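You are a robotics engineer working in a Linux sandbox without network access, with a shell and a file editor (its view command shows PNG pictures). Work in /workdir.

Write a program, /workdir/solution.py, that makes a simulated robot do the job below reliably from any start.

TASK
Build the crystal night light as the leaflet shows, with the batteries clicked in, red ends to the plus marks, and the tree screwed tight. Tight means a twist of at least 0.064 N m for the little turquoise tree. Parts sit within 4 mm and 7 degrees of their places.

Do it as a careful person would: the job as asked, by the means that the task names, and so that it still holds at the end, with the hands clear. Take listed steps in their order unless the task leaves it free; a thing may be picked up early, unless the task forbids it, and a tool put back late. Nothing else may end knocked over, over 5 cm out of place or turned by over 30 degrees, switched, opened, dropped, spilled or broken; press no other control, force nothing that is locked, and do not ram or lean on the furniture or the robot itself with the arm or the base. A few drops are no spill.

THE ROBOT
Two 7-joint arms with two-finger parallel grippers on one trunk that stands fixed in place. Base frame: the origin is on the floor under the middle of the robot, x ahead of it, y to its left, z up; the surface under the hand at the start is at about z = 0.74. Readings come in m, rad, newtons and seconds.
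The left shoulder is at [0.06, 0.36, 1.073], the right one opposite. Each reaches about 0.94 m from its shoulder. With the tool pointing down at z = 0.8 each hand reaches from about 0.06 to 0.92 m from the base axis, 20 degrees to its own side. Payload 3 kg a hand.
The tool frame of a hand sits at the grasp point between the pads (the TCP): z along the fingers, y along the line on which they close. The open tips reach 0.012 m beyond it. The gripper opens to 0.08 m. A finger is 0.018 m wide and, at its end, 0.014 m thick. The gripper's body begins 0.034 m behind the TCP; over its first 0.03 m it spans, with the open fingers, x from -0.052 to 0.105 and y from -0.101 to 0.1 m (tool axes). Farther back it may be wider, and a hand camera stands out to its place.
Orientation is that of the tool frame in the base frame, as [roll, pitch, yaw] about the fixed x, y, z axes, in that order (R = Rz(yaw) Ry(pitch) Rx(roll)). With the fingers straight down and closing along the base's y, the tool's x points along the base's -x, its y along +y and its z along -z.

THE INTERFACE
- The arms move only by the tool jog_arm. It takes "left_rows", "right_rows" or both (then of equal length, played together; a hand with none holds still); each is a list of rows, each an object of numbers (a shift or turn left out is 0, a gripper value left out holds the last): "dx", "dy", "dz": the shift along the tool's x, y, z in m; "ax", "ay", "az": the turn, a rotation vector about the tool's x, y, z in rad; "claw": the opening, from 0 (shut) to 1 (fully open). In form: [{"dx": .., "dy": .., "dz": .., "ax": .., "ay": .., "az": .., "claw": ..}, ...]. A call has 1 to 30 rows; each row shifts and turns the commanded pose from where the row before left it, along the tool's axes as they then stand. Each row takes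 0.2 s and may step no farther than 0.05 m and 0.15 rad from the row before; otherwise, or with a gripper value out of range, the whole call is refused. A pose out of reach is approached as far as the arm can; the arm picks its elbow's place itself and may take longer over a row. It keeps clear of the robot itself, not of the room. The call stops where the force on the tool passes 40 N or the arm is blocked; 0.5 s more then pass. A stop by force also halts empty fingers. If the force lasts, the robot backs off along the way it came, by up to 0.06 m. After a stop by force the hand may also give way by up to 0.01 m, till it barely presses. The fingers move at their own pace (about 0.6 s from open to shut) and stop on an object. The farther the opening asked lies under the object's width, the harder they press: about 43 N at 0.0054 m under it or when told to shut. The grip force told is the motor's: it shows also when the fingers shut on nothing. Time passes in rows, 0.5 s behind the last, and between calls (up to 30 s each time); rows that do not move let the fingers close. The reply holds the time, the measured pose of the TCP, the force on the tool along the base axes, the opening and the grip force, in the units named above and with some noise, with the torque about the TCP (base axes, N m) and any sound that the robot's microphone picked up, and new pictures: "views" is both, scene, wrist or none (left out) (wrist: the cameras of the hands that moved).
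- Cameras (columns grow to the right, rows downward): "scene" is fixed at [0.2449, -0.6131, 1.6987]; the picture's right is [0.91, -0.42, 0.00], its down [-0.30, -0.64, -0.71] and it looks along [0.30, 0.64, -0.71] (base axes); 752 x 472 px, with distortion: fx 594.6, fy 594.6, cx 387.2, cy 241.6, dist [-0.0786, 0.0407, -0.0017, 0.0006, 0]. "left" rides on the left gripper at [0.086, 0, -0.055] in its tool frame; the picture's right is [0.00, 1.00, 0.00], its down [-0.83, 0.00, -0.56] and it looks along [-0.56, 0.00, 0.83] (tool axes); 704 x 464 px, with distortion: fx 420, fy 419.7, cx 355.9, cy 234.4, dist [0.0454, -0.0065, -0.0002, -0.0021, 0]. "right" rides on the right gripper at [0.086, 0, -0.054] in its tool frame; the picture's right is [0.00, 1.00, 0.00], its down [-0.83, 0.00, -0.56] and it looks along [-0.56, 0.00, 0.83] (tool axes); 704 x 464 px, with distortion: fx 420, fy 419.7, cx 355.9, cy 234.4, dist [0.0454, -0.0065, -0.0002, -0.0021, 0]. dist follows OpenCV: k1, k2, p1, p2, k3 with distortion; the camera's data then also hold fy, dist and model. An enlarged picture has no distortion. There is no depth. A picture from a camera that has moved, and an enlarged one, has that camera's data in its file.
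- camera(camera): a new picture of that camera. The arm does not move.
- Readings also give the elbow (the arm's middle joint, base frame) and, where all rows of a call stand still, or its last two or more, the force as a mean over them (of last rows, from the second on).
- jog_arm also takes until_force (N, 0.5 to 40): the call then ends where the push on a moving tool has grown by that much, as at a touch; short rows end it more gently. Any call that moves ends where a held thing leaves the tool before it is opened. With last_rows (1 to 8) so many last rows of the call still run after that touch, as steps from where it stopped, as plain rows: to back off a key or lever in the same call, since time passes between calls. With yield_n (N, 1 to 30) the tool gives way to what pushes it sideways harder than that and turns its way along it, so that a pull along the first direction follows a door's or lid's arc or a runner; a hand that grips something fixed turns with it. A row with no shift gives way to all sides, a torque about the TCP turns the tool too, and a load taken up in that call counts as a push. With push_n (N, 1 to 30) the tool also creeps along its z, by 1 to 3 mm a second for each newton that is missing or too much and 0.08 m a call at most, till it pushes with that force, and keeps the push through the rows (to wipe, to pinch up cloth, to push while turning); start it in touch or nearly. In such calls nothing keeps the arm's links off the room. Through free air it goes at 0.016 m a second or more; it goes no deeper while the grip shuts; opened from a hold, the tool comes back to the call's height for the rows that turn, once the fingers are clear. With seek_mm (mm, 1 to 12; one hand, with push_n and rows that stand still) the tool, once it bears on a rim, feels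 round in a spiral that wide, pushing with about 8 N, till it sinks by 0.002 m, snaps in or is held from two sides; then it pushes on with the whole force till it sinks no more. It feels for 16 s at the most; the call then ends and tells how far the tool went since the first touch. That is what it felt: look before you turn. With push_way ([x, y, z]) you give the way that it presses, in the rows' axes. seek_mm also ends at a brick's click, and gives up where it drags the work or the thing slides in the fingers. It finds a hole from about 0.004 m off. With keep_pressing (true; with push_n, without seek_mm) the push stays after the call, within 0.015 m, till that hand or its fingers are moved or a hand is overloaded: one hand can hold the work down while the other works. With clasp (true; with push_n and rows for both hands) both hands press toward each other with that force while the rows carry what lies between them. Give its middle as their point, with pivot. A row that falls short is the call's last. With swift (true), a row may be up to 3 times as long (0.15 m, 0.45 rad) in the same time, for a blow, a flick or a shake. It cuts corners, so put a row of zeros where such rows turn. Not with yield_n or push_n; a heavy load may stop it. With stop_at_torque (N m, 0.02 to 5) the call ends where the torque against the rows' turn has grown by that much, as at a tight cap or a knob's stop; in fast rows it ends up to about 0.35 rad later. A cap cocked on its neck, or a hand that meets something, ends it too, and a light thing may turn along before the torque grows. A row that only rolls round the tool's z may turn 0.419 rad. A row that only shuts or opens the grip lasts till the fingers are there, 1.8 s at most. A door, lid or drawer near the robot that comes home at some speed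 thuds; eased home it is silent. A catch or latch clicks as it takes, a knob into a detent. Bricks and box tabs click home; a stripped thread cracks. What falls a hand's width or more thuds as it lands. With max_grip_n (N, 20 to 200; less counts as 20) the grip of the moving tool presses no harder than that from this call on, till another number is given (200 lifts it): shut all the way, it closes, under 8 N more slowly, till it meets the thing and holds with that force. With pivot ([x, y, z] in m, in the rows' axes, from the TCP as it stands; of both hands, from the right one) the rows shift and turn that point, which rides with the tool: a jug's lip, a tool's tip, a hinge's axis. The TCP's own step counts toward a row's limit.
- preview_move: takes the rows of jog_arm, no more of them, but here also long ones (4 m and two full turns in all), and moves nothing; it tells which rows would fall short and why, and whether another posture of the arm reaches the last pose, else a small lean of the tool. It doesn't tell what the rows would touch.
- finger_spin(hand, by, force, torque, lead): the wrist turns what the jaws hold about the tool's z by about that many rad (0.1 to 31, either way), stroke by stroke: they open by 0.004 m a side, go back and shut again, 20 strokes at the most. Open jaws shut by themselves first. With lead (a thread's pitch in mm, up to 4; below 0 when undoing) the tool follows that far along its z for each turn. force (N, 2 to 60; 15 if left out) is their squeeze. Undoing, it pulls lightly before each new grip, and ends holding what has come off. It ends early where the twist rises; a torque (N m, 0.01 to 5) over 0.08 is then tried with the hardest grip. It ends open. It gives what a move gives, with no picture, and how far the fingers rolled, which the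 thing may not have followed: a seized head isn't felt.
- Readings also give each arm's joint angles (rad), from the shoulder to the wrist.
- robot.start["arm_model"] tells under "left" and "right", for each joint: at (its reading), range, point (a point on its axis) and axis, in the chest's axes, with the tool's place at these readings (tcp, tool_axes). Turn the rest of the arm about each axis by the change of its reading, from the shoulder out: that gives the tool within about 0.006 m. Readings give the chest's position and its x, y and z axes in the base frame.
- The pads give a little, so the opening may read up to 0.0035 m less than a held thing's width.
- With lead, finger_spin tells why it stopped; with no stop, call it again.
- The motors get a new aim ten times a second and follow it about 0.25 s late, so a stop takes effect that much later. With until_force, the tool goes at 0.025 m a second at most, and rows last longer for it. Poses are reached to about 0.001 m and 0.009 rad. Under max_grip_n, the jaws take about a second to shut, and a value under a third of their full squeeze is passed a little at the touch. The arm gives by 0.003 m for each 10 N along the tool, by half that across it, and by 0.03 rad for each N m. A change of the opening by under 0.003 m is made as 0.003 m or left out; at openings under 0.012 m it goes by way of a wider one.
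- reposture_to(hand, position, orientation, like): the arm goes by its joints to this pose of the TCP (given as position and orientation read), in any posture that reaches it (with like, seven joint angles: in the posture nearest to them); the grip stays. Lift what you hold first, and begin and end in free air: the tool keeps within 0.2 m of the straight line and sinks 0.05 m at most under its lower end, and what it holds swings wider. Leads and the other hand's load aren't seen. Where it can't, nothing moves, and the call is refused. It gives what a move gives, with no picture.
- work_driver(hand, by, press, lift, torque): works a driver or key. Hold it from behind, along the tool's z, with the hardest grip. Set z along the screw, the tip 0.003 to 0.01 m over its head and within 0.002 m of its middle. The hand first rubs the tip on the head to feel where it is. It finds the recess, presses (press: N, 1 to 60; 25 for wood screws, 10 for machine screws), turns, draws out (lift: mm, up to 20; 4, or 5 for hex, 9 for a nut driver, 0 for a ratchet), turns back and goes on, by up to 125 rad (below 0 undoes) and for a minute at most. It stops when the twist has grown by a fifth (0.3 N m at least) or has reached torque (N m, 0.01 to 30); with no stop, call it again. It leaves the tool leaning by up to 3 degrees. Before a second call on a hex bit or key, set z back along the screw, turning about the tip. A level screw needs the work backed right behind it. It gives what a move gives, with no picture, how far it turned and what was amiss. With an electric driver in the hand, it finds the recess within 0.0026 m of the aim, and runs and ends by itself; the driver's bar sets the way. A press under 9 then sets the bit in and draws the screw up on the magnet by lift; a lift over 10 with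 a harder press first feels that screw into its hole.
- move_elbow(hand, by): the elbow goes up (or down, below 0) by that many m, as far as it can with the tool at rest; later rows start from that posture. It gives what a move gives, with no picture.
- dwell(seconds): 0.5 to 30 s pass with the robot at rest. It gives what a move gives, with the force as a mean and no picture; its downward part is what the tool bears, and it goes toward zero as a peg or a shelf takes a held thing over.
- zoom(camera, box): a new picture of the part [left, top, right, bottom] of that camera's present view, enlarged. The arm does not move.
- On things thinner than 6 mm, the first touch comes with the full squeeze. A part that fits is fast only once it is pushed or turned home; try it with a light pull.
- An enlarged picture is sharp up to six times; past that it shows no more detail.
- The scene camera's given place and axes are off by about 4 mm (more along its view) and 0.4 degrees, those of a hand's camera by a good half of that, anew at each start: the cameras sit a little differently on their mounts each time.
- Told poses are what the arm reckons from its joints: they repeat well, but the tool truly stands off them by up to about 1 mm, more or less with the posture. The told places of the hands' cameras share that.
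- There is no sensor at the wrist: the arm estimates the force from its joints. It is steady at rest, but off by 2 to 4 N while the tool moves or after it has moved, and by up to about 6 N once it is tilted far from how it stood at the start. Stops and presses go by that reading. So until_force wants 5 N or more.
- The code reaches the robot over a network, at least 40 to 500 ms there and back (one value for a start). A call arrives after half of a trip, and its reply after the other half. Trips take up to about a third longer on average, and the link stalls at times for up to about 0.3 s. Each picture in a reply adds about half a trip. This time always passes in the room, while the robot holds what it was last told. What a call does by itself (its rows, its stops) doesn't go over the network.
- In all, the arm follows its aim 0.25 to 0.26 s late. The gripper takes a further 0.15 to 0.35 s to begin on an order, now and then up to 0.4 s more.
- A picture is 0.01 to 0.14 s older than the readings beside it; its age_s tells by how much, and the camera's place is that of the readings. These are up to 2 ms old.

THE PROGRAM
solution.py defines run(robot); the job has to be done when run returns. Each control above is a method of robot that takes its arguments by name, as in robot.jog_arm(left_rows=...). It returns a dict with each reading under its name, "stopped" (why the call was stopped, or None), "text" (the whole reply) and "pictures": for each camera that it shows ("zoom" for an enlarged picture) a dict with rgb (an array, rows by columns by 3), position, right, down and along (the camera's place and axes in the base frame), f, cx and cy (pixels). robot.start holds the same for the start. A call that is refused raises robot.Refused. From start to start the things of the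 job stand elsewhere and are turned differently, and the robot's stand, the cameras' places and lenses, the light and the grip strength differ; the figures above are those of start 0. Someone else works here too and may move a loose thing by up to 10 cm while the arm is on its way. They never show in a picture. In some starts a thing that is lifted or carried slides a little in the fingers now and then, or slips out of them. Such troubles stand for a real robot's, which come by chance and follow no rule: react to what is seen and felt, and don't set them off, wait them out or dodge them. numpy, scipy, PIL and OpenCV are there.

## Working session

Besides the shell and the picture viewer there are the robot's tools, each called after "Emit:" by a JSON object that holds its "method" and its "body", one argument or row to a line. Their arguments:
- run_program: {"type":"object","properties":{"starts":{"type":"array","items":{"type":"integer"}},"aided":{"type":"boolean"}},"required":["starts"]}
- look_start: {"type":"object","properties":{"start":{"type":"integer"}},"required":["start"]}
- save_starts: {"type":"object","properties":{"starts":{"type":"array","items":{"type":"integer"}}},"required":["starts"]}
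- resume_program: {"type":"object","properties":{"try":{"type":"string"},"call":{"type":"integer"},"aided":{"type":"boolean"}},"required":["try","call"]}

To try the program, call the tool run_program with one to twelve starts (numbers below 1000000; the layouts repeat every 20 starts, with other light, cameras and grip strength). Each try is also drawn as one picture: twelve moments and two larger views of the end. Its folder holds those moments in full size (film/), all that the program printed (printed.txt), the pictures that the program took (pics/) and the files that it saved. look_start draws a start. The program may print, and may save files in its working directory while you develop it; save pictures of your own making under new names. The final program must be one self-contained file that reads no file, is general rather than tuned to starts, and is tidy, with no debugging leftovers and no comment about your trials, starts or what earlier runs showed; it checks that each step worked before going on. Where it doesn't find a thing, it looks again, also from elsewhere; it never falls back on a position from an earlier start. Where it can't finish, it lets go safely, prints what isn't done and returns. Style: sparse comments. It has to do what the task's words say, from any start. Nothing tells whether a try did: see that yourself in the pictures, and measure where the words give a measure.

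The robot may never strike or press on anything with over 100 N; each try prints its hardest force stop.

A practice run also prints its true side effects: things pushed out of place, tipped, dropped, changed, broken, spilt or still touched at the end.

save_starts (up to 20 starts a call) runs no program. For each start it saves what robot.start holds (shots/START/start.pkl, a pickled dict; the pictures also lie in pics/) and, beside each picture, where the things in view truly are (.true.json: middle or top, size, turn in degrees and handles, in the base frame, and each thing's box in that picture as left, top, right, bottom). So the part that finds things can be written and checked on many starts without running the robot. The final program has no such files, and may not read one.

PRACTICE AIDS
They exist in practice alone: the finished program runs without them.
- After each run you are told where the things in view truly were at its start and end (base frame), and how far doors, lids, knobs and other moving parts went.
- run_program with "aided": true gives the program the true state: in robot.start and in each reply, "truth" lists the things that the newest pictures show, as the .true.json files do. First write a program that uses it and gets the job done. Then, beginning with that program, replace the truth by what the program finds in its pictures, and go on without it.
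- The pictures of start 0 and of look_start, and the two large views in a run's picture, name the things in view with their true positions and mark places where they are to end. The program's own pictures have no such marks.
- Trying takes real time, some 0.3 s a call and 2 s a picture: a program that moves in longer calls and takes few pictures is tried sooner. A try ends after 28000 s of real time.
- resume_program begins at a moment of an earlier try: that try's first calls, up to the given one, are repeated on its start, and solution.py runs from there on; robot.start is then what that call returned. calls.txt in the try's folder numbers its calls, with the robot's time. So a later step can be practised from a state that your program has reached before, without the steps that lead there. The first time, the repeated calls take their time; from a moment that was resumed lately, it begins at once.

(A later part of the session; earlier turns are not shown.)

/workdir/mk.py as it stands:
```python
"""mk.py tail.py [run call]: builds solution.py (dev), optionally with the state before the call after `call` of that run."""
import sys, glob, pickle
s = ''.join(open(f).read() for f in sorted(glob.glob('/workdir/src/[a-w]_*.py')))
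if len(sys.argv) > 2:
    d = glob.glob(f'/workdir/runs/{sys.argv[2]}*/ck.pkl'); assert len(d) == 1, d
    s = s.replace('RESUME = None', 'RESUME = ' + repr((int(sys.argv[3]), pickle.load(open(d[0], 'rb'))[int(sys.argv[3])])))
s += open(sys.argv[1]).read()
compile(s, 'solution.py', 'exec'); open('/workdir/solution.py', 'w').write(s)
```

```bash
cd /workdir; sed -n 321,700p src/g_build.py
```

```text
                break
        plan = plan or next((sweep for planner in (self.main, self.helper) for thing in wanted
                             if (sweep := planner.sweep(thing))), None)
        if not plan:
            raise Trouble(f'the hands cannot get at the {kind.name}')
        return plan

    # ---- handling

    def take(self, plan):
        self.use(plan.planner)
        arm, thing, views = self.arm, plan.thing, []
        for attempt in range(3):
            log('== take', thing.kind.name + '_R' * (arm.hand == 'right'), round(plan.cost, 1), thing.middle / MM, 'lean', round(180 - lean_of(thing.T @ plan.grasp) / DEG), plan.width, plan.opening)
            self.travel(plan.posture)
            arm.open(plan.opening)
            views, expected = views + [arm.look()], thing.T
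            self.inspect(views, thing, anew=attempt == 0)
            if apart(thing.T, expected) < 2.5 * MM and angle_between(thing.T, expected) < 4 * DEG:
                break
            plan = self.planner.plan(thing, plan.errand)
            if not plan:
                raise Trouble(f'the hand cannot get at the {thing.kind.name}')
        else:
            raise Trouble(f'the {thing.kind.name} does not keep its place')
        arm.reach(backed(thing.T @ plan.grasp, 27 * MM), stride=6 * MM)
        self.inspect(views + [arm.look()], thing)
        grasp = thing.T @ plan.grasp
        arm.glide(backed(grasp, 16 * MM), 3 * MM, until_force=9)
        arm.glide(grasp, 2.5 * MM, until_force=9)
        if apart(arm.T, grasp) > 2.5 * MM:
            raise Stuck(f'the fingers did not get down to the {thing.kind.name}')
        arm.shut(thing.kind.squeeze)
        if not -5.5 * MM < arm.width - plan.width < 3 * MM:
            arm.open(plan.opening)
            raise Stuck(f'the fingers missed the {thing.kind.name}')
        held = inv(arm.T) @ thing.T
        held[1, 3] -= carry(held, plan.grasp[:3, 3])[1]
        self.load, self.grip, self.load_width = Thing(thing.kind, held), held, arm.width
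        self.scene.loose.remove(thing)
        arm.glide(raised(arm.T, 15 * MM), 4 * MM)
        self.check_grip()
        arm.reach(raised(arm.T, 25 * MM), 3 * MM)
        self.check_load(arm.look())

    def sweep(self, plan):
        self.use(plan.planner)
        arm, thing = self.arm, plan.thing
        log('== sweep', thing.kind.name, round(plan.cost, 1), thing.middle / MM, plan.stroke / MM, 'tool', plan.tool[:3, 3] / MM, round(180 - lean_of(plan.tool) / DEG), 'axis', thing.T[:3, 2])
        self.travel(plan.posture)
        expected = thing.middle
        self.inspect([arm.look()], thing)
        start = pose(thing.middle - expected) @ plan.tool
        arm.shut(20)
        arm.reach(backed(start, 27 * MM), stride=6 * MM, until_force=9)
        arm.glide(start, 2.5 * MM, until_force=7)
        if apart(arm.T, start) > 4 * MM:
            raise Stuck(f'the fingers did not get down beside the {thing.kind.name}')
        arm.glide(pose(plan.stroke) @ arm.T, 2 * MM, until_force=12 if thing.kind is CASE else 6)
        arm.glide(pose(-3 * MM * unit(plan.stroke)) @ arm.T)
        self.back_off()
        self.use(self.main)
        self.survey()

    def let_go(self, slack):
        arm = self.arm
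        arm.open(arm.width + max(slack, 4.5 * MM))
        thing, self.load = self.carried(), None
        clear = backed(arm.T, HOVER)
        arm.glide(backed(arm.T, 20 * MM), 4 * MM)
        arm.reach(clear, 3 * MM)
        return thing

    def set_down(self, goal):
        arm = self.arm
        self.measure_load(arm.look())
        home = goal @ inv(self.load.T)
        arm.reach(raised(home, 30 * MM), 3 * MM, stride=5 * MM, until_force=12)
        arm.lower(raised(home, -3 * MM))
        self.check_grip()
        thing = self.let_go(12 * MM)
        thing.T = goal
        self.scene.loose.append(thing)
        self.inspect([arm.look()], thing)

    def line_up(self, place):
        """Brings the load right over its place on the carrier, by sight of both. Tells the tool's pose there."""
        arm, scene, fitting = self.arm, self.scene, FITTINGS[self.load.kind]
        for height, slack, least in ((fitting.over, 3, 0.4), (fitting.entry + 8, 1, 0.2)):
            for _ in range(3):
                held = self.load.T
                arm.reach(raised(scene.carrier.T @ place @ inv(held), height * MM), stride=8 * MM)
                view = arm.look()
                self.check_load(view)
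                self.check_carrier(view, slack, least)
                home = scene.carrier.T @ place @ inv(self.load.T)
                fits = self.planner.hand_room(home[None], arm.width, self.planner.obstacles())[0] > -2 * MM
                steady = angle_between(held, self.load.T) < 4 * DEG
                if steady or not fits:
                    break
            if not (steady and fits):
                raise Misfit(f'the {self.load.kind.name} lies badly in the fingers')
        return home

    def insert(self, home):
        """Lowers the load by feel and presses it home. Tells whether it went in."""
        arm, fitting = self.arm, FITTINGS[self.load.kind]
        arm.snapped = False
        for height in (fitting.entry + 5, fitting.entry + 2, -1.5):
            if not arm.glide(raised(home, height * MM), 1.3 * MM, until_force=7):
                break
        log('height', (arm.T[:3, 3] - home[:3, 3]) / MM)
        self.check_grip()
        if arm.T[2, 3] - home[2, 3] > (fitting.entry + 4) * MM:
            return False
        if arm.T[2, 3] - home[2, 3] > fitting.snug * MM:
            arm.push(fitting.pushes[0], seek_mm=3)
        for force in fitting.pushes:
            if arm.snapped or arm.T[2, 3] - home[2, 3] > fitting.snug * MM:
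                break
            arm.push(force)
        log('height', (arm.T[:3, 3] - home[:3, 3]) / MM)
        self.check_grip()
        return -4 * MM < arm.T[2, 3] - home[2, 3] < fitting.snug * MM

    def click_in(self, battery):
        """Presses the battery down with shut fingers. Tells whether it snapped in or lies as low as it should."""
        arm, axis = self.arm, battery.T[:3, 2]
        axes = arm.T[:3, :3]
        way = unit(axes[:, 2] - axis * (axis @ axes[:, 2]))
        standoff = 7.16 * MM + np.abs(way @ axes) @ (9 * MM, 14 * MM, TIP)
        arm.shut(40)
        for offset, force in ((0, 22), (0, 30), (-8 * MM, 30), (8 * MM, 30)):
            top = pose(battery.middle + offset * axis - standoff * way, axes)
            arm.reach(raised(top, 15 * MM))
            arm.glide(top, 1.3 * MM, until_force=7)
            arm.push(force)
            proud = (top[:3, 3] - arm.T[:3, 3]) @ way
            log('top', proud / MM)
            arm.glide(raised(arm.T, 20 * MM), 4 * MM)
            if arm.snapped or proud < 1.5 * MM:
                break
        arm.reach(raised(top, 50 * MM), 3 * MM)
        arm.open(0.04)
        return arm.snapped or proud < 1.5 * MM

    def screw_tight(self, seat):
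        """Turns the tree, stroke by stroke, until the twist rises at the end of its thread."""
        arm = self.arm
        start = flat(carry(seat, (0, 0, 60.3 * MM)), yaw_of(arm.T @ DOWN)) @ DOWN
        log('upright', step_of(inv(arm.T) @ start) / leeway(1, 1, 1, 1))
        if apart(arm.T, start) > 2 * MM or angle_between(arm.T, start) > 1.5 * DEG:
            arm.open(arm.width + 12 * MM)
            arm.reach(start, stride=2 * MM, until_force=9)
        rolled = arm.spin(STROKE)
        while not arm.stopped and rolled < 36:
            arm.reach(raised(start, arm.T[2, 3] - start[2, 3]))
            rolled += max(arm.spin(STROKE), 0.5)
        log('rolled', rolled, arm.stopped)
        if rolled < 10 or 'twist' not in (arm.stopped or ''):
            for _ in range(int(min(rolled, 19) / STROKE) + 2):
                arm.open(0.062)
                arm.reach(raised(start, arm.T[2, 3] - start[2, 3]) @ turn(Z, STROKE))
                arm.spin(-STROKE)
            self.let_go(12 * MM)
            raise Trouble('the tree did not screw down')

    def install(self, seat):
        kind, scene = self.load.kind, self.scene
        place = inv(scene.carrier.T) @ seat
        if not any(self.insert(self.line_up(place)) for _ in range(3)):
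            raise Misfit(f'the {kind.name} does not go in')
        seat = scene.carrier.T @ place
        if kind is TREE:
            self.screw_tight(seat)
        thing = self.let_go(FITTINGS[kind].slack * MM)
        thing.T = seat
        scene.loose.append(thing)
        if kind is BATTERY and not (self.arm.snapped or self.click_in(thing)):
            raise Trouble('the battery did not click in')
        view, others = self.arm.look(), scene.screens(thing)
        T = refine([view], kind, seat, False, others, (1.5, 0.8, 0.6))
        share = agreement([view], kind.shapes, T, MM, others)
        log('seated', kind.name, round(share, 2), change(thing, T))
        if share < 0.4 or apart(T, seat) > 4 * MM or wrong_way_round(view, thing, others):
            raise Trouble(f'the {kind.name} is not in its place')
        scene.loose.remove(thing)
        if kind is COVER:
            thing, scene.carrier = scene.carrier, Thing(SET_COVER, T)
        scene.fitted.append(thing)

    def deliver(self, installing=True):
        """Installs the load if it is due and the hand fits there; else sets it on the table."""
        thing = self.carried()
        straight = np.pi - lean_of(self.load.T) < {TREE: 15, CASE: 30}.get(thing.kind, 180) * DEG
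        if installing and thing.kind is self.due() and straight:
            for seat, posture in self.planner.deliveries(self.load, self.to_seat(thing)):
                self.travel(posture)
                return self.install(seat)
        hanging = DOWN @ self.load.T
        hanging = raised(hanging, max(-carry(hanging, thing.kind.skin)[:, 2].min(), TIP + MM))
        for best, others in zip(self.to_table(thing, hanging), self.to_table(thing, hanging, places=16)):
            ways = self.planner.deliveries(self.load, best) or self.planner.deliveries(self.load, others)[:24]
            if ways:
                goal, posture = next((way for way in ways[::2] if self.handy(Thing(thing.kind, way[0]))), ways[-1])
                self.travel(posture)
                return self.set_down(goal)
        raise Trouble(f'there is no place for the {thing.kind.name}')

    # ---- the whole job

    def back_off(self):
        """Draws the hand out of whatever it was doing, up to the height at which it arrived."""
        arm = self.arm
        depth = self.hover - arm.T[2, 3]
        if depth > 5 * MM:
            arm.glide((raised if self.load else backed)(arm.T, depth), 6 * MM)

    def recover(self, trouble, attempt):
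        self.back_off()
        if self.slipped():
            self.load = None
        elif isinstance(trouble, Stuck):
            self.planner.shunned.append(self.aim)
        if self.load and isinstance(trouble, Misfit):
            self.deliver(installing=False)
        if self.main.arm.calibrated:
            self.use(self.planner if self.load else self.main)
            self.survey(attempt)
            report(self)

    def build(self):
        trouble, setbacks = None, 0
        for _ in range(MOST_MOVES):
            try:
                if trouble:
                    self.recover(trouble, setbacks)
                    trouble = None
                if not self.main.arm.calibrated:
                    self.prepare(setbacks)
                    report(self)
                if not self.due():
                    return
                if not self.load:
                    self.use(self.main)
                    self.glance()
                    if self.due() in (TREE, CASE):
                        self.check_crystals()
                    plan = self.choose(self.due())
                    if isinstance(plan, Sweep):
                        self.sweep(plan)
                        continue
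                    self.take(plan)
                self.deliver()
            except (Trouble, self.robot.Refused) as error:
                print('Setback:', error)
                trouble, setbacks = error, setbacks + 1
                if setbacks > MOST_SETBACKS:
                    return

    def empty_hand(self):
        if self.load:
            self.deliver(installing=False)

    def lower_load(self):
        """The last way to let go: straight down, by feel."""
        if self.load:
            gap = carry(self.carried().T, self.load.kind.skin)[:, 2].min() - self.scene.table
            self.arm.lower(raised(self.arm.T, -gap - 3 * MM))
            self.let_go(12 * MM)

    def withdraw(self):
        if self.main.arm.calibrated:
            self.use(self.main)
            self.overview([OUTLOOK])

    def wind_up(self):
        """Sets down what is still in the fingers, takes the hands away and says what is left to do."""
        for step in (self.back_off, self.empty_hand, self.lower_load, self.back_off, self.withdraw):
            try:
                step()
            except (Trouble, self.robot.Refused) as error:
                print('Setback:', error)
        left = ', '.join(kind.name for kind in self.to_do())
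        print(f'Not done; still to be fitted: {left}.' if left else 'The night light is built.')
```

```bash
cd /workdir; pkill -f dry.py; python mk.py tmp/x_all.py; tail -12 solution.py; grep -n "RESUME =" solution.py | cut -c1-80
```

```text
def finish(b):
    CK[DBG['calls']] = dump(b); pickle.dump(CK, open('ck.pkl', 'wb')); LOG.close()

def run(robot):
    b = begin(robot)
    try:
        b.build()
        b.wind_up()
        log('END due', b.due() and b.due().name); report(b, [k.name for k in STEPS] + ['base'])
    except Exception:
        print(traceback.format_exc()); _print(traceback.format_exc()[-500:])
    finish(b)
2062:RESUME = None
```

Emit:
{"method": "run_program", "body": {
  "starts": [95,96,97,98,99,100,101,102,103,104,106,107],
  "aided": false
}}

```text
start 95: the program ran to its end; ended at 824 s after 428 calls; force stops 0; side effects: none; picture: runs/049_start95/film.png
truly, at the start (base frame, m): weighted lamp base middle [0.538, 0.169, 0.764], turned -97.0 degrees; green lamp board middle [0.34, 0.225, 0.746], turned 94.0 degrees; lamp cover middle [0.409, 0.361, 0.775], turned -63.0 degrees; rose quartz crystal middle [0.411, 0.142, 0.759], turned 140.0 degrees; rose quartz crystal middle [0.409, 0.2, 0.759], turned -9.0 degrees; rose quartz crystal middle [0.374, 0.149, 0.759], turned 76.0 degrees; rose quartz crystal middle [0.453, -0.106, 0.759], turned 25.0 degrees; clear case middle [0.683, 0.419, 0.822], turned 12.0 degrees; blue battery middle [0.295, 0.108, 0.747], turned -118.0 degrees; blue battery middle [0.556, -0.087, 0.747], turned 27.0 degrees; blue battery middle [0.291, 0.013, 0.747], turned 121.0 degrees; little turquoise tree middle [0.34, -0.07, 0.761], turned 48.0 degrees; green sign middle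 [0.581, -0.265, 0.779], turned -90.0 degrees; stand shelf middle [0.512, -0.265, 0.758], turned -90.0 degrees; shelf rest middle [0.461, -0.265, 0.754], turned -90.0 degrees; stand shelf middle [0.434, -0.265, 0.758], turned -90.0 degrees
truly, at the end (base frame, m): weighted lamp base middle [0.537, 0.168, 0.764], turned -97.0 degrees; lamp cover middle [0.537, 0.168, 0.793], turned -96.0 degrees; rose quartz crystal middle [0.501, 0.139, 0.818], turned 175.0 degrees; rose quartz crystal middle [0.573, 0.197, 0.818], turned -66.0 degrees; rose quartz crystal middle [0.509, 0.205, 0.818], turned 114.0 degrees; rose quartz crystal middle [0.565, 0.132, 0.818], turned 55.0 degrees; clear case middle [0.536, 0.168, 0.84], turned -6.0 degrees; little turquoise tree middle [0.537, 0.168, 0.855], turned 136.0 degrees; stepped side middle [0.483, -0.651, 0.85], turned -90.0 degrees; stepped side middle [0.483, -0.699, 0.85], turned -90.0 degrees; walnut stand base middle [0.483, -0.5, 0.749], turned -90.0 degrees; slotted block middle [0.484, -0.675, 0.75], turned -90.0 degrees; purple amethyst tree middle [0.451, -0.765, 0.772], turned -90.0 degrees; stand shelf middle [0.434, -0.265, 0.758], turned -90.0 degrees; leaflet middle [0.795, 0.102, 0.873], turned -86.0 degrees; green sign middle [0.581, -0.265, 0.779], turned -90.0 degrees

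start 96: the program ran to its end; ended at 1004 s after 482 calls; force stops 0; side effects: none; picture: runs/049_start96/film.png
truly, at the start (base frame, m): weighted lamp base middle [0.362, 0.142, 0.764], turned 3.0 degrees; green lamp board middle [0.344, 0.41, 0.746], turned 155.0 degrees; lamp cover middle [0.531, 0.323, 0.775], turned -98.0 degrees; rose quartz crystal middle [0.577, -0.05, 0.759], turned -9.0 degrees; rose quartz crystal middle [0.527, 0.043, 0.759], turned -150.0 degrees; rose quartz crystal middle [0.495, 0.226, 0.759], turned -119.0 degrees; rose quartz crystal middle [0.26, 0.084, 0.759], turned -63.0 degrees; clear case middle [0.686, 0.402, 0.822], turned -70.0 degrees; blue battery middle [0.422, -0.107, 0.747], turned -76.0 degrees; blue battery middle [0.257, 0.028, 0.747], turned 89.0 degrees; blue battery middle [0.259, 0.19, 0.747], turned 86.0 degrees; little turquoise tree middle [0.317, -0.07, 0.761], turned 64.0 degrees; green sign middle [0.531, -0.265, 0.779], turned -90.0 degrees; stand shelf middle [0.462, -0.265, 0.758], turned -90.0 degrees; shelf rest middle [0.411, -0.265, 0.754], turned -90.0 degrees; crystal block middle [0.456, 0.0, 0.748], turned -90.0 degrees
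truly, at the end (base frame, m): weighted lamp base middle [0.362, 0.142, 0.764], turned 2.0 degrees; lamp cover middle [0.362, 0.141, 0.793], turned -87.0 degrees; rose quartz crystal middle [0.33, 0.107, 0.818], turned -27.0 degrees; rose quartz crystal middle [0.393, 0.176, 0.818], turned -147.0 degrees; rose quartz crystal middle [0.396, 0.11, 0.818], turned -143.0 degrees; rose quartz crystal middle [0.328, 0.172, 0.818], turned -87.0 degrees; clear case middle [0.361, 0.141, 0.84], turned -87.0 degrees; little turquoise tree middle [0.362, 0.141, 0.855], turned 33.0 degrees; stepped side middle [0.433, -0.651, 0.85], turned -90.0 degrees; stepped side middle [0.433, -0.699, 0.85], turned -90.0 degrees; walnut stand base middle [0.433, -0.5, 0.749], turned -90.0 degrees; leaflet middle [0.72, -0.43, 0.873], turned -90.0 degrees; slotted block middle [0.434, -0.675, 0.75], turned -90.0 degrees; green sign middle [0.531, -0.265, 0.779], turned -90.0 degrees; purple amethyst tree middle [0.401, -0.765, 0.772], turned -90.0 degrees; stand shelf middle [0.462, -0.265, 0.758], turned -90.0 degrees

start 97: the program ran to its end; ended at 900 s after 439 calls; force stops 0; side effects: none; picture: runs/049_start97/film.png
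truly, at the start (base frame, m): weighted lamp base middle [0.425, 0.279, 0.764], turned -87.0 degrees; green lamp board middle [0.296, 0.425, 0.746], turned -91.0 degrees; lamp cover middle [0.428, 0.431, 0.775], turned 177.0 degrees; rose quartz crystal middle [0.297, 0.018, 0.759], turned -61.0 degrees; rose quartz crystal middle [0.566, 0.199, 0.759], turned 75.0 degrees; rose quartz crystal middle [0.541, 0.165, 0.759], turned -89.0 degrees; rose quartz crystal middle [0.269, 0.077, 0.759], turned 123.0 degrees; clear case middle [0.579, 0.517, 0.822], turned 93.0 degrees; blue battery middle [0.538, 0.295, 0.747], turned -121.0 degrees; blue battery middle [0.494, 0.005, 0.747], turned -46.0 degrees; blue battery middle [0.331, 0.27, 0.747], turned -97.0 degrees; little turquoise tree middle [0.274, 0.264, 0.761], turned -39.0 degrees; green sign middle [0.531, -0.165, 0.779], turned -90.0 degrees; stand shelf middle [0.462, -0.165, 0.758], turned -90.0 degrees; shelf rest middle [0.411, -0.165, 0.754], turned -90.0 degrees; stand shelf middle [0.384, -0.165, 0.758], turned -90.0 degrees
truly, at the end (base frame, m): weighted lamp base middle [0.425, 0.279, 0.764], turned -87.0 degrees; lamp cover middle [0.426, 0.279, 0.793], turned -177.0 degrees; rose quartz crystal middle [0.461, 0.248, 0.818], turned -26.0 degrees; rose quartz crystal middle [0.395, 0.244, 0.818], turned 93.0 degrees; rose quartz crystal middle [0.457, 0.313, 0.818], turned -87.0 degrees; rose quartz crystal middle [0.391, 0.309, 0.818], turned -147.0 degrees; clear case middle [0.425, 0.279, 0.84], turned 93.0 degrees; little turquoise tree middle [0.426, 0.279, 0.855], turned 168.0 degrees; stepped side middle [0.433, -0.551, 0.85], turned -90.0 degrees; stepped side middle [0.433,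 -0.599, 0.85], turned -90.0 degrees; slotted block middle [0.434, -0.575, 0.75], turned -90.0 degrees; purple amethyst tree middle [0.401, -0.665, 0.772], turned -90.0 degrees; walnut stand base middle [0.433, -0.4, 0.749], turned -90.0 degrees; leaflet middle [0.72, -0.33, 0.873], turned -90.0 degrees; leaflet middle [0.727, 0.137, 0.873], turned -100.0 degrees; crystal block middle [0.456, 0.1, 0.748], turned -90.0 degrees

start 98: the program ran to its end; ended at 1000 s after 551 calls; force stops 0; side effects: none; picture: runs/049_start98/film.png
truly, at the start (base frame, m): weighted lamp base middle [0.33, 0.185, 0.764], turned -96.0 degrees; green lamp board middle [0.319, 0.411, 0.746], turned -70.0 degrees; lamp cover middle [0.529, 0.271, 0.775], turned -171.0 degrees; rose quartz crystal middle [0.342, 0.323, 0.759], turned 57.0 degrees; rose quartz crystal middle [0.581, -0.045, 0.759], turned 138.0 degrees; rose quartz crystal middle [0.568, 0.106, 0.759], turned 139.0 degrees; rose quartz crystal middle [0.435, 0.249, 0.759], turned -63.0 degrees; clear case middle [0.573, 0.464, 0.822], turned 87.0 degrees; blue battery middle [0.526, 0.15, 0.747], turned 78.0 degrees; blue battery middle [0.289, 0.04, 0.747], turned -166.0 degrees; blue battery middle [0.305, 0.437, 0.749], turned 14.0 degrees; little turquoise tree middle [0.281, -0.021, 0.761], turned 83.0 degrees; leaflet middle [0.726, 0.173, 0.873], turned -92.0 degrees; crystal block middle [0.456, 0.05, 0.748], turned -90.0 degrees; green sign middle [0.531, -0.215, 0.779], turned -90.0 degrees; battery rest middle [0.326, 0.075, 0.748], turned -90.0 degrees
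truly, at the end (base frame, m): weighted lamp base middle [0.329, 0.185, 0.764], turned -96.0 degrees; lamp cover middle [0.329, 0.185, 0.793], turned 174.0 degrees; rose quartz crystal middle [0.299, 0.22, 0.818], turned -66.0 degrees; rose quartz crystal middle [0.293, 0.155, 0.818], turned 174.0 degrees; rose quartz crystal middle [0.358, 0.149, 0.818], turned 115.0 degrees; rose quartz crystal middle [0.365, 0.215, 0.818], turned -65.0 degrees; clear case middle [0.33, 0.184, 0.84], turned 85.0 degrees; little turquoise tree middle [0.329, 0.185, 0.855], turned 40.0 degrees; stepped side middle [0.433, -0.601, 0.85], turned -90.0 degrees; stepped side middle [0.433, -0.649, 0.85], turned -90.0 degrees; walnut stand base middle [0.433, -0.45, 0.749], turned -90.0 degrees; slotted block middle [0.434, -0.625, 0.75], turned -90.0 degrees; purple amethyst tree middle [0.401, -0.715, 0.772], turned -90.0 degrees; leaflet middle [0.72, -0.38, 0.873], turned -90.0 degrees; leaflet middle [0.726, 0.173, 0.873], turned -92.0 degrees; crystal block middle [0.456, 0.05, 0.748], turned -90.0 degrees
108 Setback: the fingers did not get down to the battery
203 Setback: the fingers missed the battery
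285 Setback: the cover is not where it was

start 99: the program ran to its end; ended at 804 s after 411 calls; force stops 0; side effects: none; picture: runs/049_start99/film.png
truly, at the start (base frame, m): weighted lamp base middle [0.551, 0.145, 0.764], turned -90.0 degrees; green lamp board middle [0.486, 0.368, 0.746], turned -146.0 degrees; lamp cover middle [0.645, 0.296, 0.775], turned -69.0 degrees; rose quartz crystal middle [0.433, 0.186, 0.759], turned -146.0 degrees; rose quartz crystal middle [0.443, -0.087, 0.759], turned 159.0 degrees; rose quartz crystal middle [0.684, -0.133, 0.759], turned -129.0 degrees; rose quartz crystal middle [0.519, -0.091, 0.759], turned -100.0 degrees; clear case middle [0.841, 0.406, 0.822], turned -8.0 degrees; blue battery middle [0.404, 0.107, 0.747], turned -19.0 degrees; blue battery middle [0.687, 0.065, 0.747], turned -86.0 degrees; blue battery middle [0.475, 0.01, 0.759], turned 65.0 degrees; little turquoise tree middle [0.576, -0.104, 0.761], turned 109.0 degrees; battery rest middle [0.488, -0.008, 0.748], turned -117.0 degrees; crystal block middle [0.606, 0.0, 0.748], turned -90.0 degrees; stand shelf middle [0.456, -0.265, 0.758], turned -90.0 degrees; stand shelf middle [0.534, -0.265, 0.758], turned -90.0 degrees
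truly, at the end (base frame, m): weighted lamp base middle [0.551, 0.144, 0.764], turned -90.0 degrees; lamp cover middle [0.55, 0.143, 0.793], turned -90.0 degrees; rose quartz crystal middle [0.517, 0.176, 0.818], turned -179.0 degrees; rose quartz crystal middle [0.518, 0.11, 0.818], turned -179.0 degrees; rose quartz crystal middle [0.583, 0.111, 0.818], turned -119.0 degrees; rose quartz crystal middle [0.584, 0.176, 0.818], turned -59.0 degrees; clear case middle [0.55, 0.143, 0.84], turned 1.0 degrees; little turquoise tree middle [0.55, 0.143, 0.855], turned 58.0 degrees; stepped side middle [0.583, -0.651, 0.85], turned -90.0 degrees; walnut stand base middle [0.583, -0.5, 0.749], turned -90.0 degrees; stepped side middle [0.583, -0.699, 0.85], turned -90.0 degrees; slotted block middle [0.584, -0.675, 0.75], turned -90.0 degrees; orange carnelian tree middle [0.471, -0.765, 0.772], turned -90.0 degrees; stand shelf middle [0.456, -0.265, 0.758], turned -90.0 degrees; leaflet middle [0.862, 0.037, 0.873], turned -80.0 degrees; stand shelf middle [0.534, -0.265, 0.758], turned -90.0 degrees

start 100: the program ran to its end; ended at 816 s after 443 calls; force stops 0; side effects: none; picture: runs/049_start100/film.png
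truly, at the start (base frame, m): weighted lamp base middle [0.592, 0.222, 0.764], turned 4.0 degrees; green lamp board middle [0.465, 0.427, 0.746], turned -149.0 degrees; lamp cover middle [0.618, 0.423, 0.775], turned -103.0 degrees; rose quartz crystal middle [0.413, 0.329, 0.759], turned 55.0 degrees; rose quartz crystal middle [0.393, 0.228, 0.759], turned -120.0 degrees; rose quartz crystal middle [0.734, 0.161, 0.759], turned -49.0 degrees; rose quartz crystal middle [0.572, -0.062, 0.759], turned 94.0 degrees; clear case middle [0.794, 0.471, 0.822], turned -51.0 degrees; blue battery middle [0.456, 0.141, 0.747], turned -29.0 degrees; blue battery middle [0.709, 0.01, 0.747], turned -71.0 degrees; blue battery middle [0.589, -0.025, 0.747], turned 12.0 degrees; little turquoise tree middle [0.464, 0.268, 0.761], turned -2.0 degrees; green sign middle [0.681, -0.215, 0.779], turned -90.0 degrees; stand shelf middle [0.612, -0.215, 0.758], turned -90.0 degrees; shelf rest middle [0.561, -0.215, 0.754], turned -90.0 degrees; stand shelf middle [0.534, -0.215, 0.758], turned -90.0 degrees
truly, at the end (base frame, m): weighted lamp base middle [0.592, 0.221, 0.764], turned 4.0 degrees; lamp cover middle [0.592, 0.221, 0.793], turned -85.0 degrees; rose quartz crystal middle [0.623, 0.257, 0.818], turned -25.0 degrees; rose quartz crystal middle [0.557, 0.251, 0.818], turned -85.0 degrees; rose quartz crystal middle [0.628, 0.191, 0.818], turned -25.0 degrees; rose quartz crystal middle [0.562, 0.185, 0.818], turned 96.0 degrees; clear case middle [0.593, 0.222, 0.84], turned -85.0 degrees; little turquoise tree middle [0.592, 0.221, 0.855], turned 148.0 degrees; stepped side middle [0.583, -0.601, 0.85], turned -90.0 degrees; stepped side middle [0.583, -0.649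, 0.85], turned -90.0 degrees; walnut stand base middle [0.583, -0.45, 0.749], turned -90.0 degrees; orange carnelian tree middle [0.471, -0.715, 0.772], turned -90.0 degrees; slotted block middle [0.584, -0.625, 0.75], turned -90.0 degrees; purple amethyst tree middle [0.551, -0.715, 0.772], turned -90.0 degrees; leaflet middle [0.866, 0.157, 0.873], turned -91.0 degrees; crystal block middle [0.606, 0.05, 0.748], turned -90.0 degrees

start 101: the program ran to its end; ended at 804 s after 429 calls; force stops 0; side effects: none; picture: runs/049_start101/film.png
truly, at the start (base frame, m): weighted lamp base middle [0.426, 0.199, 0.764], turned -91.0 degrees; green lamp board middle [0.308, 0.374, 0.746], turned -98.0 degrees; lamp cover middle [0.462, 0.439, 0.775], turned 13.0 degrees; rose quartz crystal middle [0.526, 0.123, 0.759], turned -154.0 degrees; rose quartz crystal middle [0.371, 0.002, 0.759], turned 45.0 degrees; rose quartz crystal middle [0.283, 0.14, 0.759], turned -109.0 degrees; rose quartz crystal middle [0.312, 0.198, 0.759], turned -174.0 degrees; clear case middle [0.619, 0.413, 0.822], turned -169.0 degrees; blue battery middle [0.243, 0.077, 0.747], turned 117.0 degrees; little turquoise tree middle [0.291, -0.029, 0.761], turned 119.0 degrees; leaflet middle [0.736, 0.113, 0.873], turned -94.0 degrees; crystal block middle [0.456, 0.05, 0.748], turned -90.0 degrees; shelf rest middle [0.411, -0.215, 0.754], turned -90.0 degrees; leaflet middle [0.72, -0.38, 0.873], turned -90.0 degrees; battery rest middle [0.323, 0.069, 0.748], turned -104.0 degrees
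truly, at the end (base frame, m): weighted lamp base middle [0.426, 0.199, 0.764], turned -91.0 degrees; lamp cover middle [0.426, 0.199, 0.793], turned -1.0 degrees; rose quartz crystal middle [0.46, 0.23, 0.818], turned -122.0 degrees; rose quartz crystal middle [0.458, 0.165, 0.818], turned 59.0 degrees; rose quartz crystal middle [0.393, 0.166, 0.818], turned -61.0 degrees; rose quartz crystal middle [0.394, 0.232, 0.818], turned 179.0 degrees; clear case middle [0.426, 0.198, 0.84], turned 179.0 degrees; little turquoise tree middle [0.426, 0.199, 0.855], turned 75.0 degrees; stepped side middle [0.433, -0.601, 0.85], turned -90.0 degrees; stepped side middle [0.433, -0.649, 0.85], turned -90.0 degrees; walnut stand base middle [0.433, -0.45, 0.749], turned -90.0 degrees; slotted block middle [0.434, -0.625, 0.75], turned -90.0 degrees; purple amethyst tree middle [0.401, -0.715, 0.772], turned -90.0 degrees; leaflet middle [0.72, -0.38, 0.873], turned -90.0 degrees; leaflet middle [0.736, 0.113, 0.873], turned -94.0 degrees; crystal block middle [0.456, 0.05, 0.748], turned -90.0 degrees

start 102: the program ran to its end; ended at 931 s after 504 calls; force stops 0; side effects: none; picture: runs/049_start102/film.png
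truly, at the start (base frame, m): weighted lamp base middle [0.458, 0.256, 0.764], turned -88.0 degrees; green lamp board middle [0.337, 0.516, 0.746], turned -153.0 degrees; lamp cover middle [0.284, 0.378, 0.775], turned -178.0 degrees; rose quartz crystal middle [0.351, 0.188, 0.759], turned -12.0 degrees; rose quartz crystal middle [0.455, 0.38, 0.759], turned 56.0 degrees; rose quartz crystal middle [0.466, -0.015, 0.759], turned -149.0 degrees; rose quartz crystal middle [0.395, 0.41, 0.759], turned -178.0 degrees; clear case middle [0.518, 0.485, 0.822], turned 105.0 degrees; blue battery middle [0.247, 0.255, 0.747], turned -21.0 degrees; blue battery middle [0.267, 0.187, 0.747], turned 61.0 degrees; blue battery middle [0.456, 0.028, 0.747], turned 23.0 degrees; little turquoise tree middle [0.347, 0.02, 0.761], turned 95.0 degrees; leaflet middle [0.687, 0.149, 0.873], turned -85.0 degrees; crystal block middle [0.456, 0.1, 0.748], turned -90.0 degrees; green sign middle [0.531, -0.165, 0.779], turned -90.0 degrees; stand shelf middle [0.462, -0.165, 0.758], turned -90.0 degrees
truly, at the end (base frame, m): weighted lamp base middle [0.459, 0.256, 0.764], turned -89.0 degrees; lamp cover middle [0.459, 0.256, 0.793], turned 91.0 degrees; rose quartz crystal middle [0.426, 0.288, 0.818], turned 31.0 degrees; rose quartz crystal middle [0.493, 0.223, 0.818], turned -89.0 degrees; rose quartz crystal middle [0.491, 0.29, 0.818], turned -89.0 degrees; rose quartz crystal middle [0.427, 0.222, 0.818], turned 152.0 degrees; clear case middle [0.458, 0.256, 0.84], turned 91.0 degrees; little turquoise tree middle [0.459, 0.256, 0.855], turned 61.0 degrees; stepped side middle [0.433, -0.551, 0.85], turned -90.0 degrees; stepped side middle [0.433, -0.599, 0.85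], turned -90.0 degrees; slotted block middle [0.434, -0.575, 0.75], turned -90.0 degrees; purple amethyst tree middle [0.401, -0.665, 0.772], turned -90.0 degrees; walnut stand base middle [0.433, -0.4, 0.749], turned -90.0 degrees; leaflet middle [0.687, 0.149, 0.873], turned -85.0 degrees; leaflet middle [0.72, -0.33, 0.873], turned -90.0 degrees; crystal block middle [0.456, 0.1, 0.748], turned -90.0 degrees

start 103: the program ran to its end; ended at 845 s after 459 calls; force stops 0; side effects: none; picture: runs/049_start103/film.png
truly, at the start (base frame, m): weighted lamp base middle [0.379, 0.167, 0.764], turned 171.0 degrees; green lamp board middle [0.52, 0.217, 0.746], turned 89.0 degrees; lamp cover middle [0.481, 0.359, 0.775], turned 112.0 degrees; rose quartz crystal middle [0.429, -0.104, 0.759], turned -56.0 degrees; rose quartz crystal middle [0.468, -0.136, 0.759], turned 15.0 degrees; rose quartz crystal middle [0.564, 0.122, 0.759], turned -79.0 degrees; rose quartz crystal middle [0.592, -0.014, 0.759], turned -112.0 degrees; clear case middle [0.65, 0.417, 0.822], turned 41.0 degrees; blue battery middle [0.602, 0.062, 0.747], turned 62.0 degrees; blue battery middle [0.59, 0.224, 0.747], turned -18.0 degrees; blue battery middle [0.495, 0.106, 0.747], turned -80.0 degrees; little turquoise tree middle [0.314, -0.068, 0.761], turned 147.0 degrees; leaflet middle [0.755, 0.023, 0.873], turned -86.0 degrees; green sign middle [0.581, -0.265, 0.779], turned -90.0 degrees; stand shelf middle [0.512, -0.265, 0.758], turned -90.0 degrees; crystal block middle [0.506, 0.0, 0.748], turned -90.0 degrees
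truly, at the end (base frame, m): weighted lamp base middle [0.378, 0.167, 0.764], turned 171.0 degrees; lamp cover middle [0.378, 0.167, 0.793], turned 81.0 degrees; rose quartz crystal middle [0.416, 0.194, 0.818], turned -7.0 degrees; rose quartz crystal middle [0.351, 0.205, 0.818], turned 51.0 degrees; rose quartz crystal middle [0.406, 0.129, 0.818], turned -69.0 degrees; rose quartz crystal middle [0.341, 0.14, 0.818], turned -129.0 degrees; clear case middle [0.377, 0.167, 0.84], turned -9.0 degrees; little turquoise tree middle [0.378, 0.167, 0.855], turned 108.0 degrees; stepped side middle [0.483, -0.651, 0.85], turned -90.0 degrees; stepped side middle [0.483, -0.699, 0.85], turned -90.0 degrees; walnut stand base middle [0.483, -0.5, 0.749], turned -90.0 degrees; slotted block middle [0.484, -0.675, 0.75], turned -90.0 degrees; purple amethyst tree middle [0.451, -0.765, 0.772], turned -90.0 degrees; stand shelf middle [0.434, -0.265, 0.758], turned -90.0 degrees; green sign middle [0.581, -0.265, 0.779], turned -90.0 degrees; stand shelf middle [0.512, -0.265, 0.758], turned -90.0 degrees
420 Setback: the arm was stopped: stopped (left hand): the held thing left the tool; the commanded pose is now the measured one

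start 104: the program ran to its end; ended at 964 s after 430 calls; force stops 0; side effects: none; picture: runs/049_start104/film.png
truly, at the start (base frame, m): weighted lamp base middle [0.439, 0.157, 0.764], turned -103.0 degrees; green lamp board middle [0.415, 0.459, 0.746], turned 80.0 degrees; lamp cover middle [0.606, 0.41, 0.775], turned -125.0 degrees; rose quartz crystal middle [0.383, 0.266, 0.759], turned 158.0 degrees; rose quartz crystal middle [0.607, -0.031, 0.759], turned 101.0 degrees; rose quartz crystal middle [0.481, 0.262, 0.759], turned -150.0 degrees; rose quartz crystal middle [0.572, -0.103, 0.759], turned 137.0 degrees; clear case middle [0.788, 0.385, 0.822], turned 40.0 degrees; blue battery middle [0.384, 0.337, 0.747], turned -121.0 degrees; blue battery middle [0.587, 0.103, 0.747], turned 65.0 degrees; blue battery middle [0.573, 0.16, 0.747], turned 175.0 degrees; little turquoise tree middle [0.462, -0.087, 0.761], turned 12.0 degrees; green sign middle [0.581, -0.265, 0.779], turned -90.0 degrees; leaflet middle [0.747, 0.063, 0.873], turned -93.0 degrees; stand shelf middle [0.512, -0.265, 0.758], turned -90.0 degrees; crystal block middle [0.506, 0.0, 0.748], turned -90.0 degrees
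truly, at the end (base frame, m): weighted lamp base middle [0.438, 0.157, 0.764], turned -103.0 degrees; lamp cover middle [0.438, 0.157, 0.793], turned 168.0 degrees; rose quartz crystal middle [0.399, 0.132, 0.818], turned 107.0 degrees; rose quartz crystal middle [0.414, 0.196, 0.818], turned 49.0 degrees; rose quartz crystal middle [0.478, 0.181, 0.818], turned -133.0 degrees; rose quartz crystal middle [0.463, 0.118, 0.818], turned 167.0 degrees; clear case middle [0.438, 0.158, 0.84], turned -13.0 degrees; little turquoise tree middle [0.438, 0.157, 0.855], turned 56.0 degrees; stepped side middle [0.483, -0.651, 0.85], turned -90.0 degrees; stepped side middle [0.483, -0.699, 0.85], turned -90.0 degrees; walnut stand base middle [0.483, -0.5, 0.749], turned -90.0 degrees; slotted block middle [0.484, -0.675, 0.75], turned -90.0 degrees; leaflet middle [0.747, 0.063, 0.873], turned -93.0 degrees; purple amethyst tree middle [0.451, -0.765, 0.772], turned -90.0 degrees; stand shelf middle [0.434, -0.265, 0.758], turned -90.0 degrees; green sign middle [0.581, -0.265, 0.779], turned -90.0 degrees

start 106: the program ran to its end; ended at 1221 s after 667 calls; force stops 0; side effects: none; picture: runs/049_start106/film.png
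truly, at the start (base frame, m): weighted lamp base middle [0.47, 0.161, 0.764], turned 118.0 degrees; green lamp board middle [0.304, 0.366, 0.746], turned 163.0 degrees; lamp cover middle [0.446, 0.402, 0.775], turned -168.0 degrees; rose quartz crystal middle [0.251, 0.073, 0.759], turned -144.0 degrees; rose quartz crystal middle [0.287, 0.252, 0.759], turned -90.0 degrees; rose quartz crystal middle [0.427, -0.089, 0.759], turned 46.0 degrees; rose quartz crystal middle [0.548, 0.013, 0.747], turned -14.0 degrees; clear case middle [0.668, 0.43, 0.822], turned 84.0 degrees; blue battery middle [0.241, -0.092, 0.747], turned -85.0 degrees; blue battery middle [0.498, -0.098, 0.747], turned 69.0 degrees; blue battery middle [0.279, 0.361, 0.749], turned 86.0 degrees; little turquoise tree middle [0.324, 0.151, 0.761], turned 101.0 degrees; green sign middle [0.531, -0.265, 0.779], turned -90.0 degrees; leaflet middle [0.72, -0.43, 0.873], turned -90.0 degrees; stand shelf middle [0.462, -0.265, 0.758], turned -90.0 degrees; shelf rest middle [0.411, -0.265, 0.754], turned -90.0 degrees
truly, at the end (base frame, m): weighted lamp base middle [0.466, 0.16, 0.764], turned 120.0 degrees; lamp cover middle [0.466, 0.16, 0.793], turned 120.0 degrees; rose quartz crystal middle [0.455, 0.115, 0.818], turned -58.0 degrees; rose quartz crystal middle [0.422, 0.172, 0.818], turned -59.0 degrees; rose quartz crystal middle [0.511, 0.149, 0.818], turned 60.0 degrees; rose quartz crystal middle [0.479, 0.205, 0.818], turned -60.0 degrees; clear case middle [0.467, 0.16, 0.84], turned 121.0 degrees; little turquoise tree middle [0.466, 0.16, 0.855], turned 22.0 degrees; stepped side middle [0.433, -0.651, 0.85], turned -90.0 degrees; stepped side middle [0.433, -0.699, 0.85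], turned -90.0 degrees; walnut stand base middle [0.433, -0.5, 0.749], turned -90.0 degrees; leaflet middle [0.72, -0.43, 0.873], turned -90.0 degrees; slotted block middle [0.434, -0.675, 0.75], turned -90.0 degrees; leaflet middle [0.718, 0.114, 0.873], turned -76.0 degrees; green sign middle [0.531, -0.265, 0.779], turned -90.0 degrees; purple amethyst tree middle [0.401, -0.765, 0.772], turned -90.0 degrees
379 Setback: the crystal is not in its place
401 Setback: the crystal is not where it was
418 Setback: the crystal is not where it was
483 Setback: the crystal does not go in
494 Setback: the crystal is not where it was
642 Setback: the cover is not where it was

start 107: the program ran to its end; ended at 1106 s after 533 calls; force stops 0; side effects: none; picture: runs/049_start107/film.png
truly, at the start (base frame, m): weighted lamp base middle [0.369, 0.263, 0.764], turned 81.0 degrees; green lamp board middle [0.298, 0.421, 0.746], turned -100.0 degrees; lamp cover middle [0.428, 0.46, 0.775], turned 5.0 degrees; rose quartz crystal middle [0.586, 0.294, 0.759], turned -75.0 degrees; rose quartz crystal middle [0.486, 0.276, 0.759], turned -96.0 degrees; rose quartz crystal middle [0.51, 0.014, 0.759], turned 71.0 degrees; rose quartz crystal middle [0.471, 0.017, 0.759], turned -79.0 degrees; clear case middle [0.664, 0.484, 0.822], turned 171.0 degrees; blue battery middle [0.365, 0.076, 0.747], turned 152.0 degrees; blue battery middle [0.484, 0.217, 0.747], turned 115.0 degrees; blue battery middle [0.317, 0.397, 0.749], turned -97.0 degrees; little turquoise tree middle [0.557, 0.156, 0.761], turned 123.0 degrees; leaflet middle [0.742, 0.181, 0.873], turned -97.0 degrees; green sign middle [0.531, -0.165, 0.779], turned -90.0 degrees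; crystal block middle [0.456, 0.1, 0.748], turned -90.0 degrees; stand shelf middle [0.462, -0.165, 0.758], turned -90.0 degrees
truly, at the end (base frame, m): weighted lamp base middle [0.368, 0.263, 0.764], turned 81.0 degrees; lamp cover middle [0.369, 0.263, 0.793], turned -9.0 degrees; rose quartz crystal middle [0.341, 0.301, 0.818], turned 111.0 degrees; rose quartz crystal middle [0.331, 0.236, 0.818], turned -68.0 degrees; rose quartz crystal middle [0.396, 0.226, 0.818], turned 111.0 degrees; rose quartz crystal middle [0.407, 0.291, 0.818], turned -70.0 degrees; clear case middle [0.369, 0.264, 0.84], turned 172.0 degrees; little turquoise tree middle [0.369, 0.263, 0.855], turned 52.0 degrees; stepped side middle [0.433, -0.551, 0.85], turned -90.0 degrees; stepped side middle [0.433, -0.599, 0.85], turned -90.0 degrees; slotted block middle [0.434, -0.575, 0.75], turned -90.0 degrees; purple amethyst tree middle [0.401, -0.665, 0.772], turned -90.0 degrees; walnut stand base middle [0.433, -0.4, 0.749], turned -90.0 degrees; leaflet middle [0.72, -0.33, 0.873], turned -90.0 degrees; leaflet middle [0.742, 0.181, 0.873], turned -97.0 degrees; crystal block middle [0.456, 0.1, 0.748], turned -90.0 degrees
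```

```bash
cd /workdir; python sm.py 049_start98; python sm.py 049_start103;  python sm.py 049_start106; grep -h calibration runs/049*/log.txt | tr -s ' '
```

```text
## 049_start98
[53] calibration [-1.72 -2.06 3.1 0.47 1.52 2.8 ] [ 1.15 -1.15 0. 0. 0. -1.52] 3 4 0.9
55 battery c2.9 l0 w14 h5.4 <snap> h0.0 S0.91/0.5
86 battery c7.0 l10 w14
94 battery c6.5 l32 w14
Setback: the fingers did not get down to the battery
119 battery c7.0 l10 w14
127 battery c6.6 l10 w14
163 battery c3.2 l0 w14 h3.8 <snap> h-0.7 S0.92/1.6
191 battery c8.2 l20 w50
Setback: the fingers missed the battery
217 battery c6.0 l20 w14 h5.2 <snap> h1.2 S0.85/0.7
247 board c3.3 l20 w25 load0.67/1.2/0 load0.69/1.3/0 h-0.0 h-0.3 S0.95/0.9
279 cover c2.0 l10 w24 insp0.5
Setback: the cover is not where it was
296 cover c2.0 l10 w24 h0.6 h0.1 S0.99/0.7
324 crystal c1.5 l0 w14 h-0.3 h-0.3 S0.88/0.4
351 crystal c1.9 l10 w14 load0.85/2.8/7 h0.9 h0.8 S0.86/0.6
379 crystal c3.2 l20 w14 h0.1 h-0.0 S0.86/0.4
408 crystal c4.3 l20 w14 h0.5 h0.5 S0.86/0.8
438 tree c4.2 l32 w50
466 tree c2.1 l0 w50 h2.7 h2.7 rolled18.4T S0.72/1.8
524 case c2.1 l0 w23 car0.43 car0.43 h0.3 h-0.1 S0.88/0.9
[551] END due None
## 049_start103
[39] calibration [-1.71 0.11 3.42 1.46 -0.17 2.03] [-0.52 2.22 0. 0. 0. 5.46] 3 4 1.0
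49 battery c2.0 l0 w14 h4.6 <snap> h0.4 S0.91/0.2
79 battery c3.5 l0 w14 h5.0 <snap> h0.4 S0.91/0.5
112 battery c6.8 l22 w14 h6.0 <snap> h1.3 S0.92/0.5
140 board c1.9 l10 w17 h0.1 h0.0 S0.92/0.4
168 cover c1.2 l0 w24 h0.2 h0.1 S0.99/0.6
197 crystal c1.0 l0 w14
201 crystal c1.1 l0 w14 h0.1 h0.1 S0.88/0.5
227 crystal c1.3 l0 w14
231 crystal c1.3 l0 w14 load0.86/1.2/4 h1.3 h1.3 S0.87/0.0
260 crystal c1.8 l0 w14 h0.8 h0.6 S0.88/0.8
288 crystal c2.4 l10 w14
291 crystal c2.4 l10 w14 h-0.0 h-0.0 S0.87/0.3
322 tree c4.6 l32 w50
350 tree c1.1 l0 w50 h3.3 h3.3 rolled18.4T S0.81/1.1
407 case c1.3 l0 w23 dq0.45@420 <thud>
Setback: the arm was stopped: stopped (left hand): the held thing left the tool; the commanded pose is now the
432 case c1.2 l0 w23 h0.3 h-0.1 S0.89/0.6
[459] END due None
## 049_start106
[35] calibration [ 2.11 -2.75 2.27 0.67 1.96 1.44] [3.34 0.94 0. 0. 0. 2.47] 4 4 1.0
45 battery c1.8 l0 w14 load0.88/0.9/7 h7.3 <snap> h2.0 S0.81/1.1
74 battery c3.0 l0 w14 load0.89/0.6/6 h5.8 <snap> h2.2 S0.74/1.9
[123] calibration [ 0.61 -1.58 3.62 -1.85 -1.08 1.44] [0.97 0.09 0. 0. 0. 6.69] 1 4 2.1
123 battery_R c13.2 l20 w14 h5.0 h0.7 <snap> top-0.1 S0.86/0.5
168 board c3.7 l20 w17 load0.94/3.4/4 h0.0 h-0.2 S0.92/0.4
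197 cover c1.1 l0 w24 car0.53 h0.6 h-0.4 S0.98/0.8
225 crystal c0.9 l0 w14
229 crystal c0.9 l0 w14 h0.1 h0.1 S0.88/0.1
255 crystal c1.6 l0 w14 h0.4 h0.4 S0.88/0.6
282 crystal c3.0 l20 w14 h0.2 h0.2 S0.85/0.9
309 crystal c3.0 l0 w16
332 crystal c11.4 l24 w16
338 crystal c9.8 l24 w16 load0.74/1.5/10 load0.65/0.3/1 load0.65/0.4/1 h9.7 seek h9.2 load0.67/5.6/1 load0.67/6.2/0 h6.5 seek h-2.7 S0.21/2.2
Setback: the crystal is not in its place
390 crystal c1.0 l4 w14 insp0.5
395 crystal c0.8 l3 w14 insp0.41 insp0.36
Setback: the crystal is not where it was
413 crystal c0.9 l2 w14 insp0.42
Setback: the crystal is not where it was
429 crystal c4.7 l26 w16
434 crystal c3.0 l32 w14 load0.83/3.1/9 h7.7 seek h8.1 h7.6 seek h6.6 h7.3 seek h6.8
Setback: the crystal does not go in load0.65/2.1/3 insp0.0
Setback: the crystal is not where it was
505 crystal c9.4 l24 w16 h2.1 h2.0 S0.83/1.2
538 tree c4.9 l35 w50 load0.82/1.5/4
567 tree c1.4 l0 w50 h4.3 h4.3 E150/136@592 E75/167@593 E97/127@594 rolled18.4T S0.69/1.1
625 case c1.0 l0 w23 car0.39
Setback: the cover is not where it was car0.49 h50.6 seek h-0.1 S0.88/0.6
[667] END due None
[28] calibration [ 3.64 1.2 -2.03 -0.54 1.12 0.65] [1.46 5.04 0. 0. 0. 1.24] 4 4 1.0
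[40] calibration [0.04 0.24 3.96 3.57 5.15 2.71] [-2.19 -1.26 0. 0. 0. -0.46] 4 4 1.3
[31] calibration [-0.08 0.76 -1.16 -1.99 -3.49 -0.76] [2.06 1.64 0. 0. 0. 2.26] 4 4 1.1
[128] calibration [ 1.35 0.38 -3.57 1.06 -2.8 -0.28] [ 0.92 -0.27 0. 0. 0. -2.31] 1 4 0.7
[39] calibration [-1.71 0.11 3.42 1.46 -0.17 2.03] [-0.52 2.22 0. 0. 0. 5.46] 3 4 1.0
[39] calibration [ 0.53 -0.91 -0.82 -0.41 3.03 -2.16] [-1.9 -0.6 0. 0. 0. 3.32] 4 4 1.0
[35] calibration [ 2.11 -2.75 2.27 0.67 1.96 1.44] [3.34 0.94 0. 0. 0. 2.47] 4 4 1.0
[123] calibration [ 0.61 -1.58 3.62 -1.85 -1.08 1.44] [0.97 0.09 0. 0. 0. 6.69] 1 4 2.1
[31] calibration [-1.47 0.73 -4.1 0.94 0.15 -0.63] [ 0.21 3.44 0. 0. 0. -7.19] 4 4 2.7
[28] calibration [ 2.43 0.02 0.12 -0.94 0.66 0.98] [-2.92 0.47 0. 0. 0. -2.1 ] 4 4 0.9
[38] calibration [-0.33 -1.24 -1.19 -3.48 -0.73 -0.06] [ 0.4 -0.41 0. 0. 0. 1.9 ] 3 4 1.0
[52] calibration [-0.15 0.75 2.26 0.38 -0.51 1.64] [ 0.59 1.05 0. 0. 0. -1.41] 4 4 1.1
[53] calibration [-1.72 -2.06 3.1 0.47 1.52 2.8 ] [ 1.15 -1.15 0. 0. 0. -1.52] 3 4 0.9
[28] calibration [-1.02 -1.44 -0.95 4.3 -1.93 -1.4 ] [ 2.13 -4.85 0. 0. 0. 0.1 ] 4 4 1.5
```

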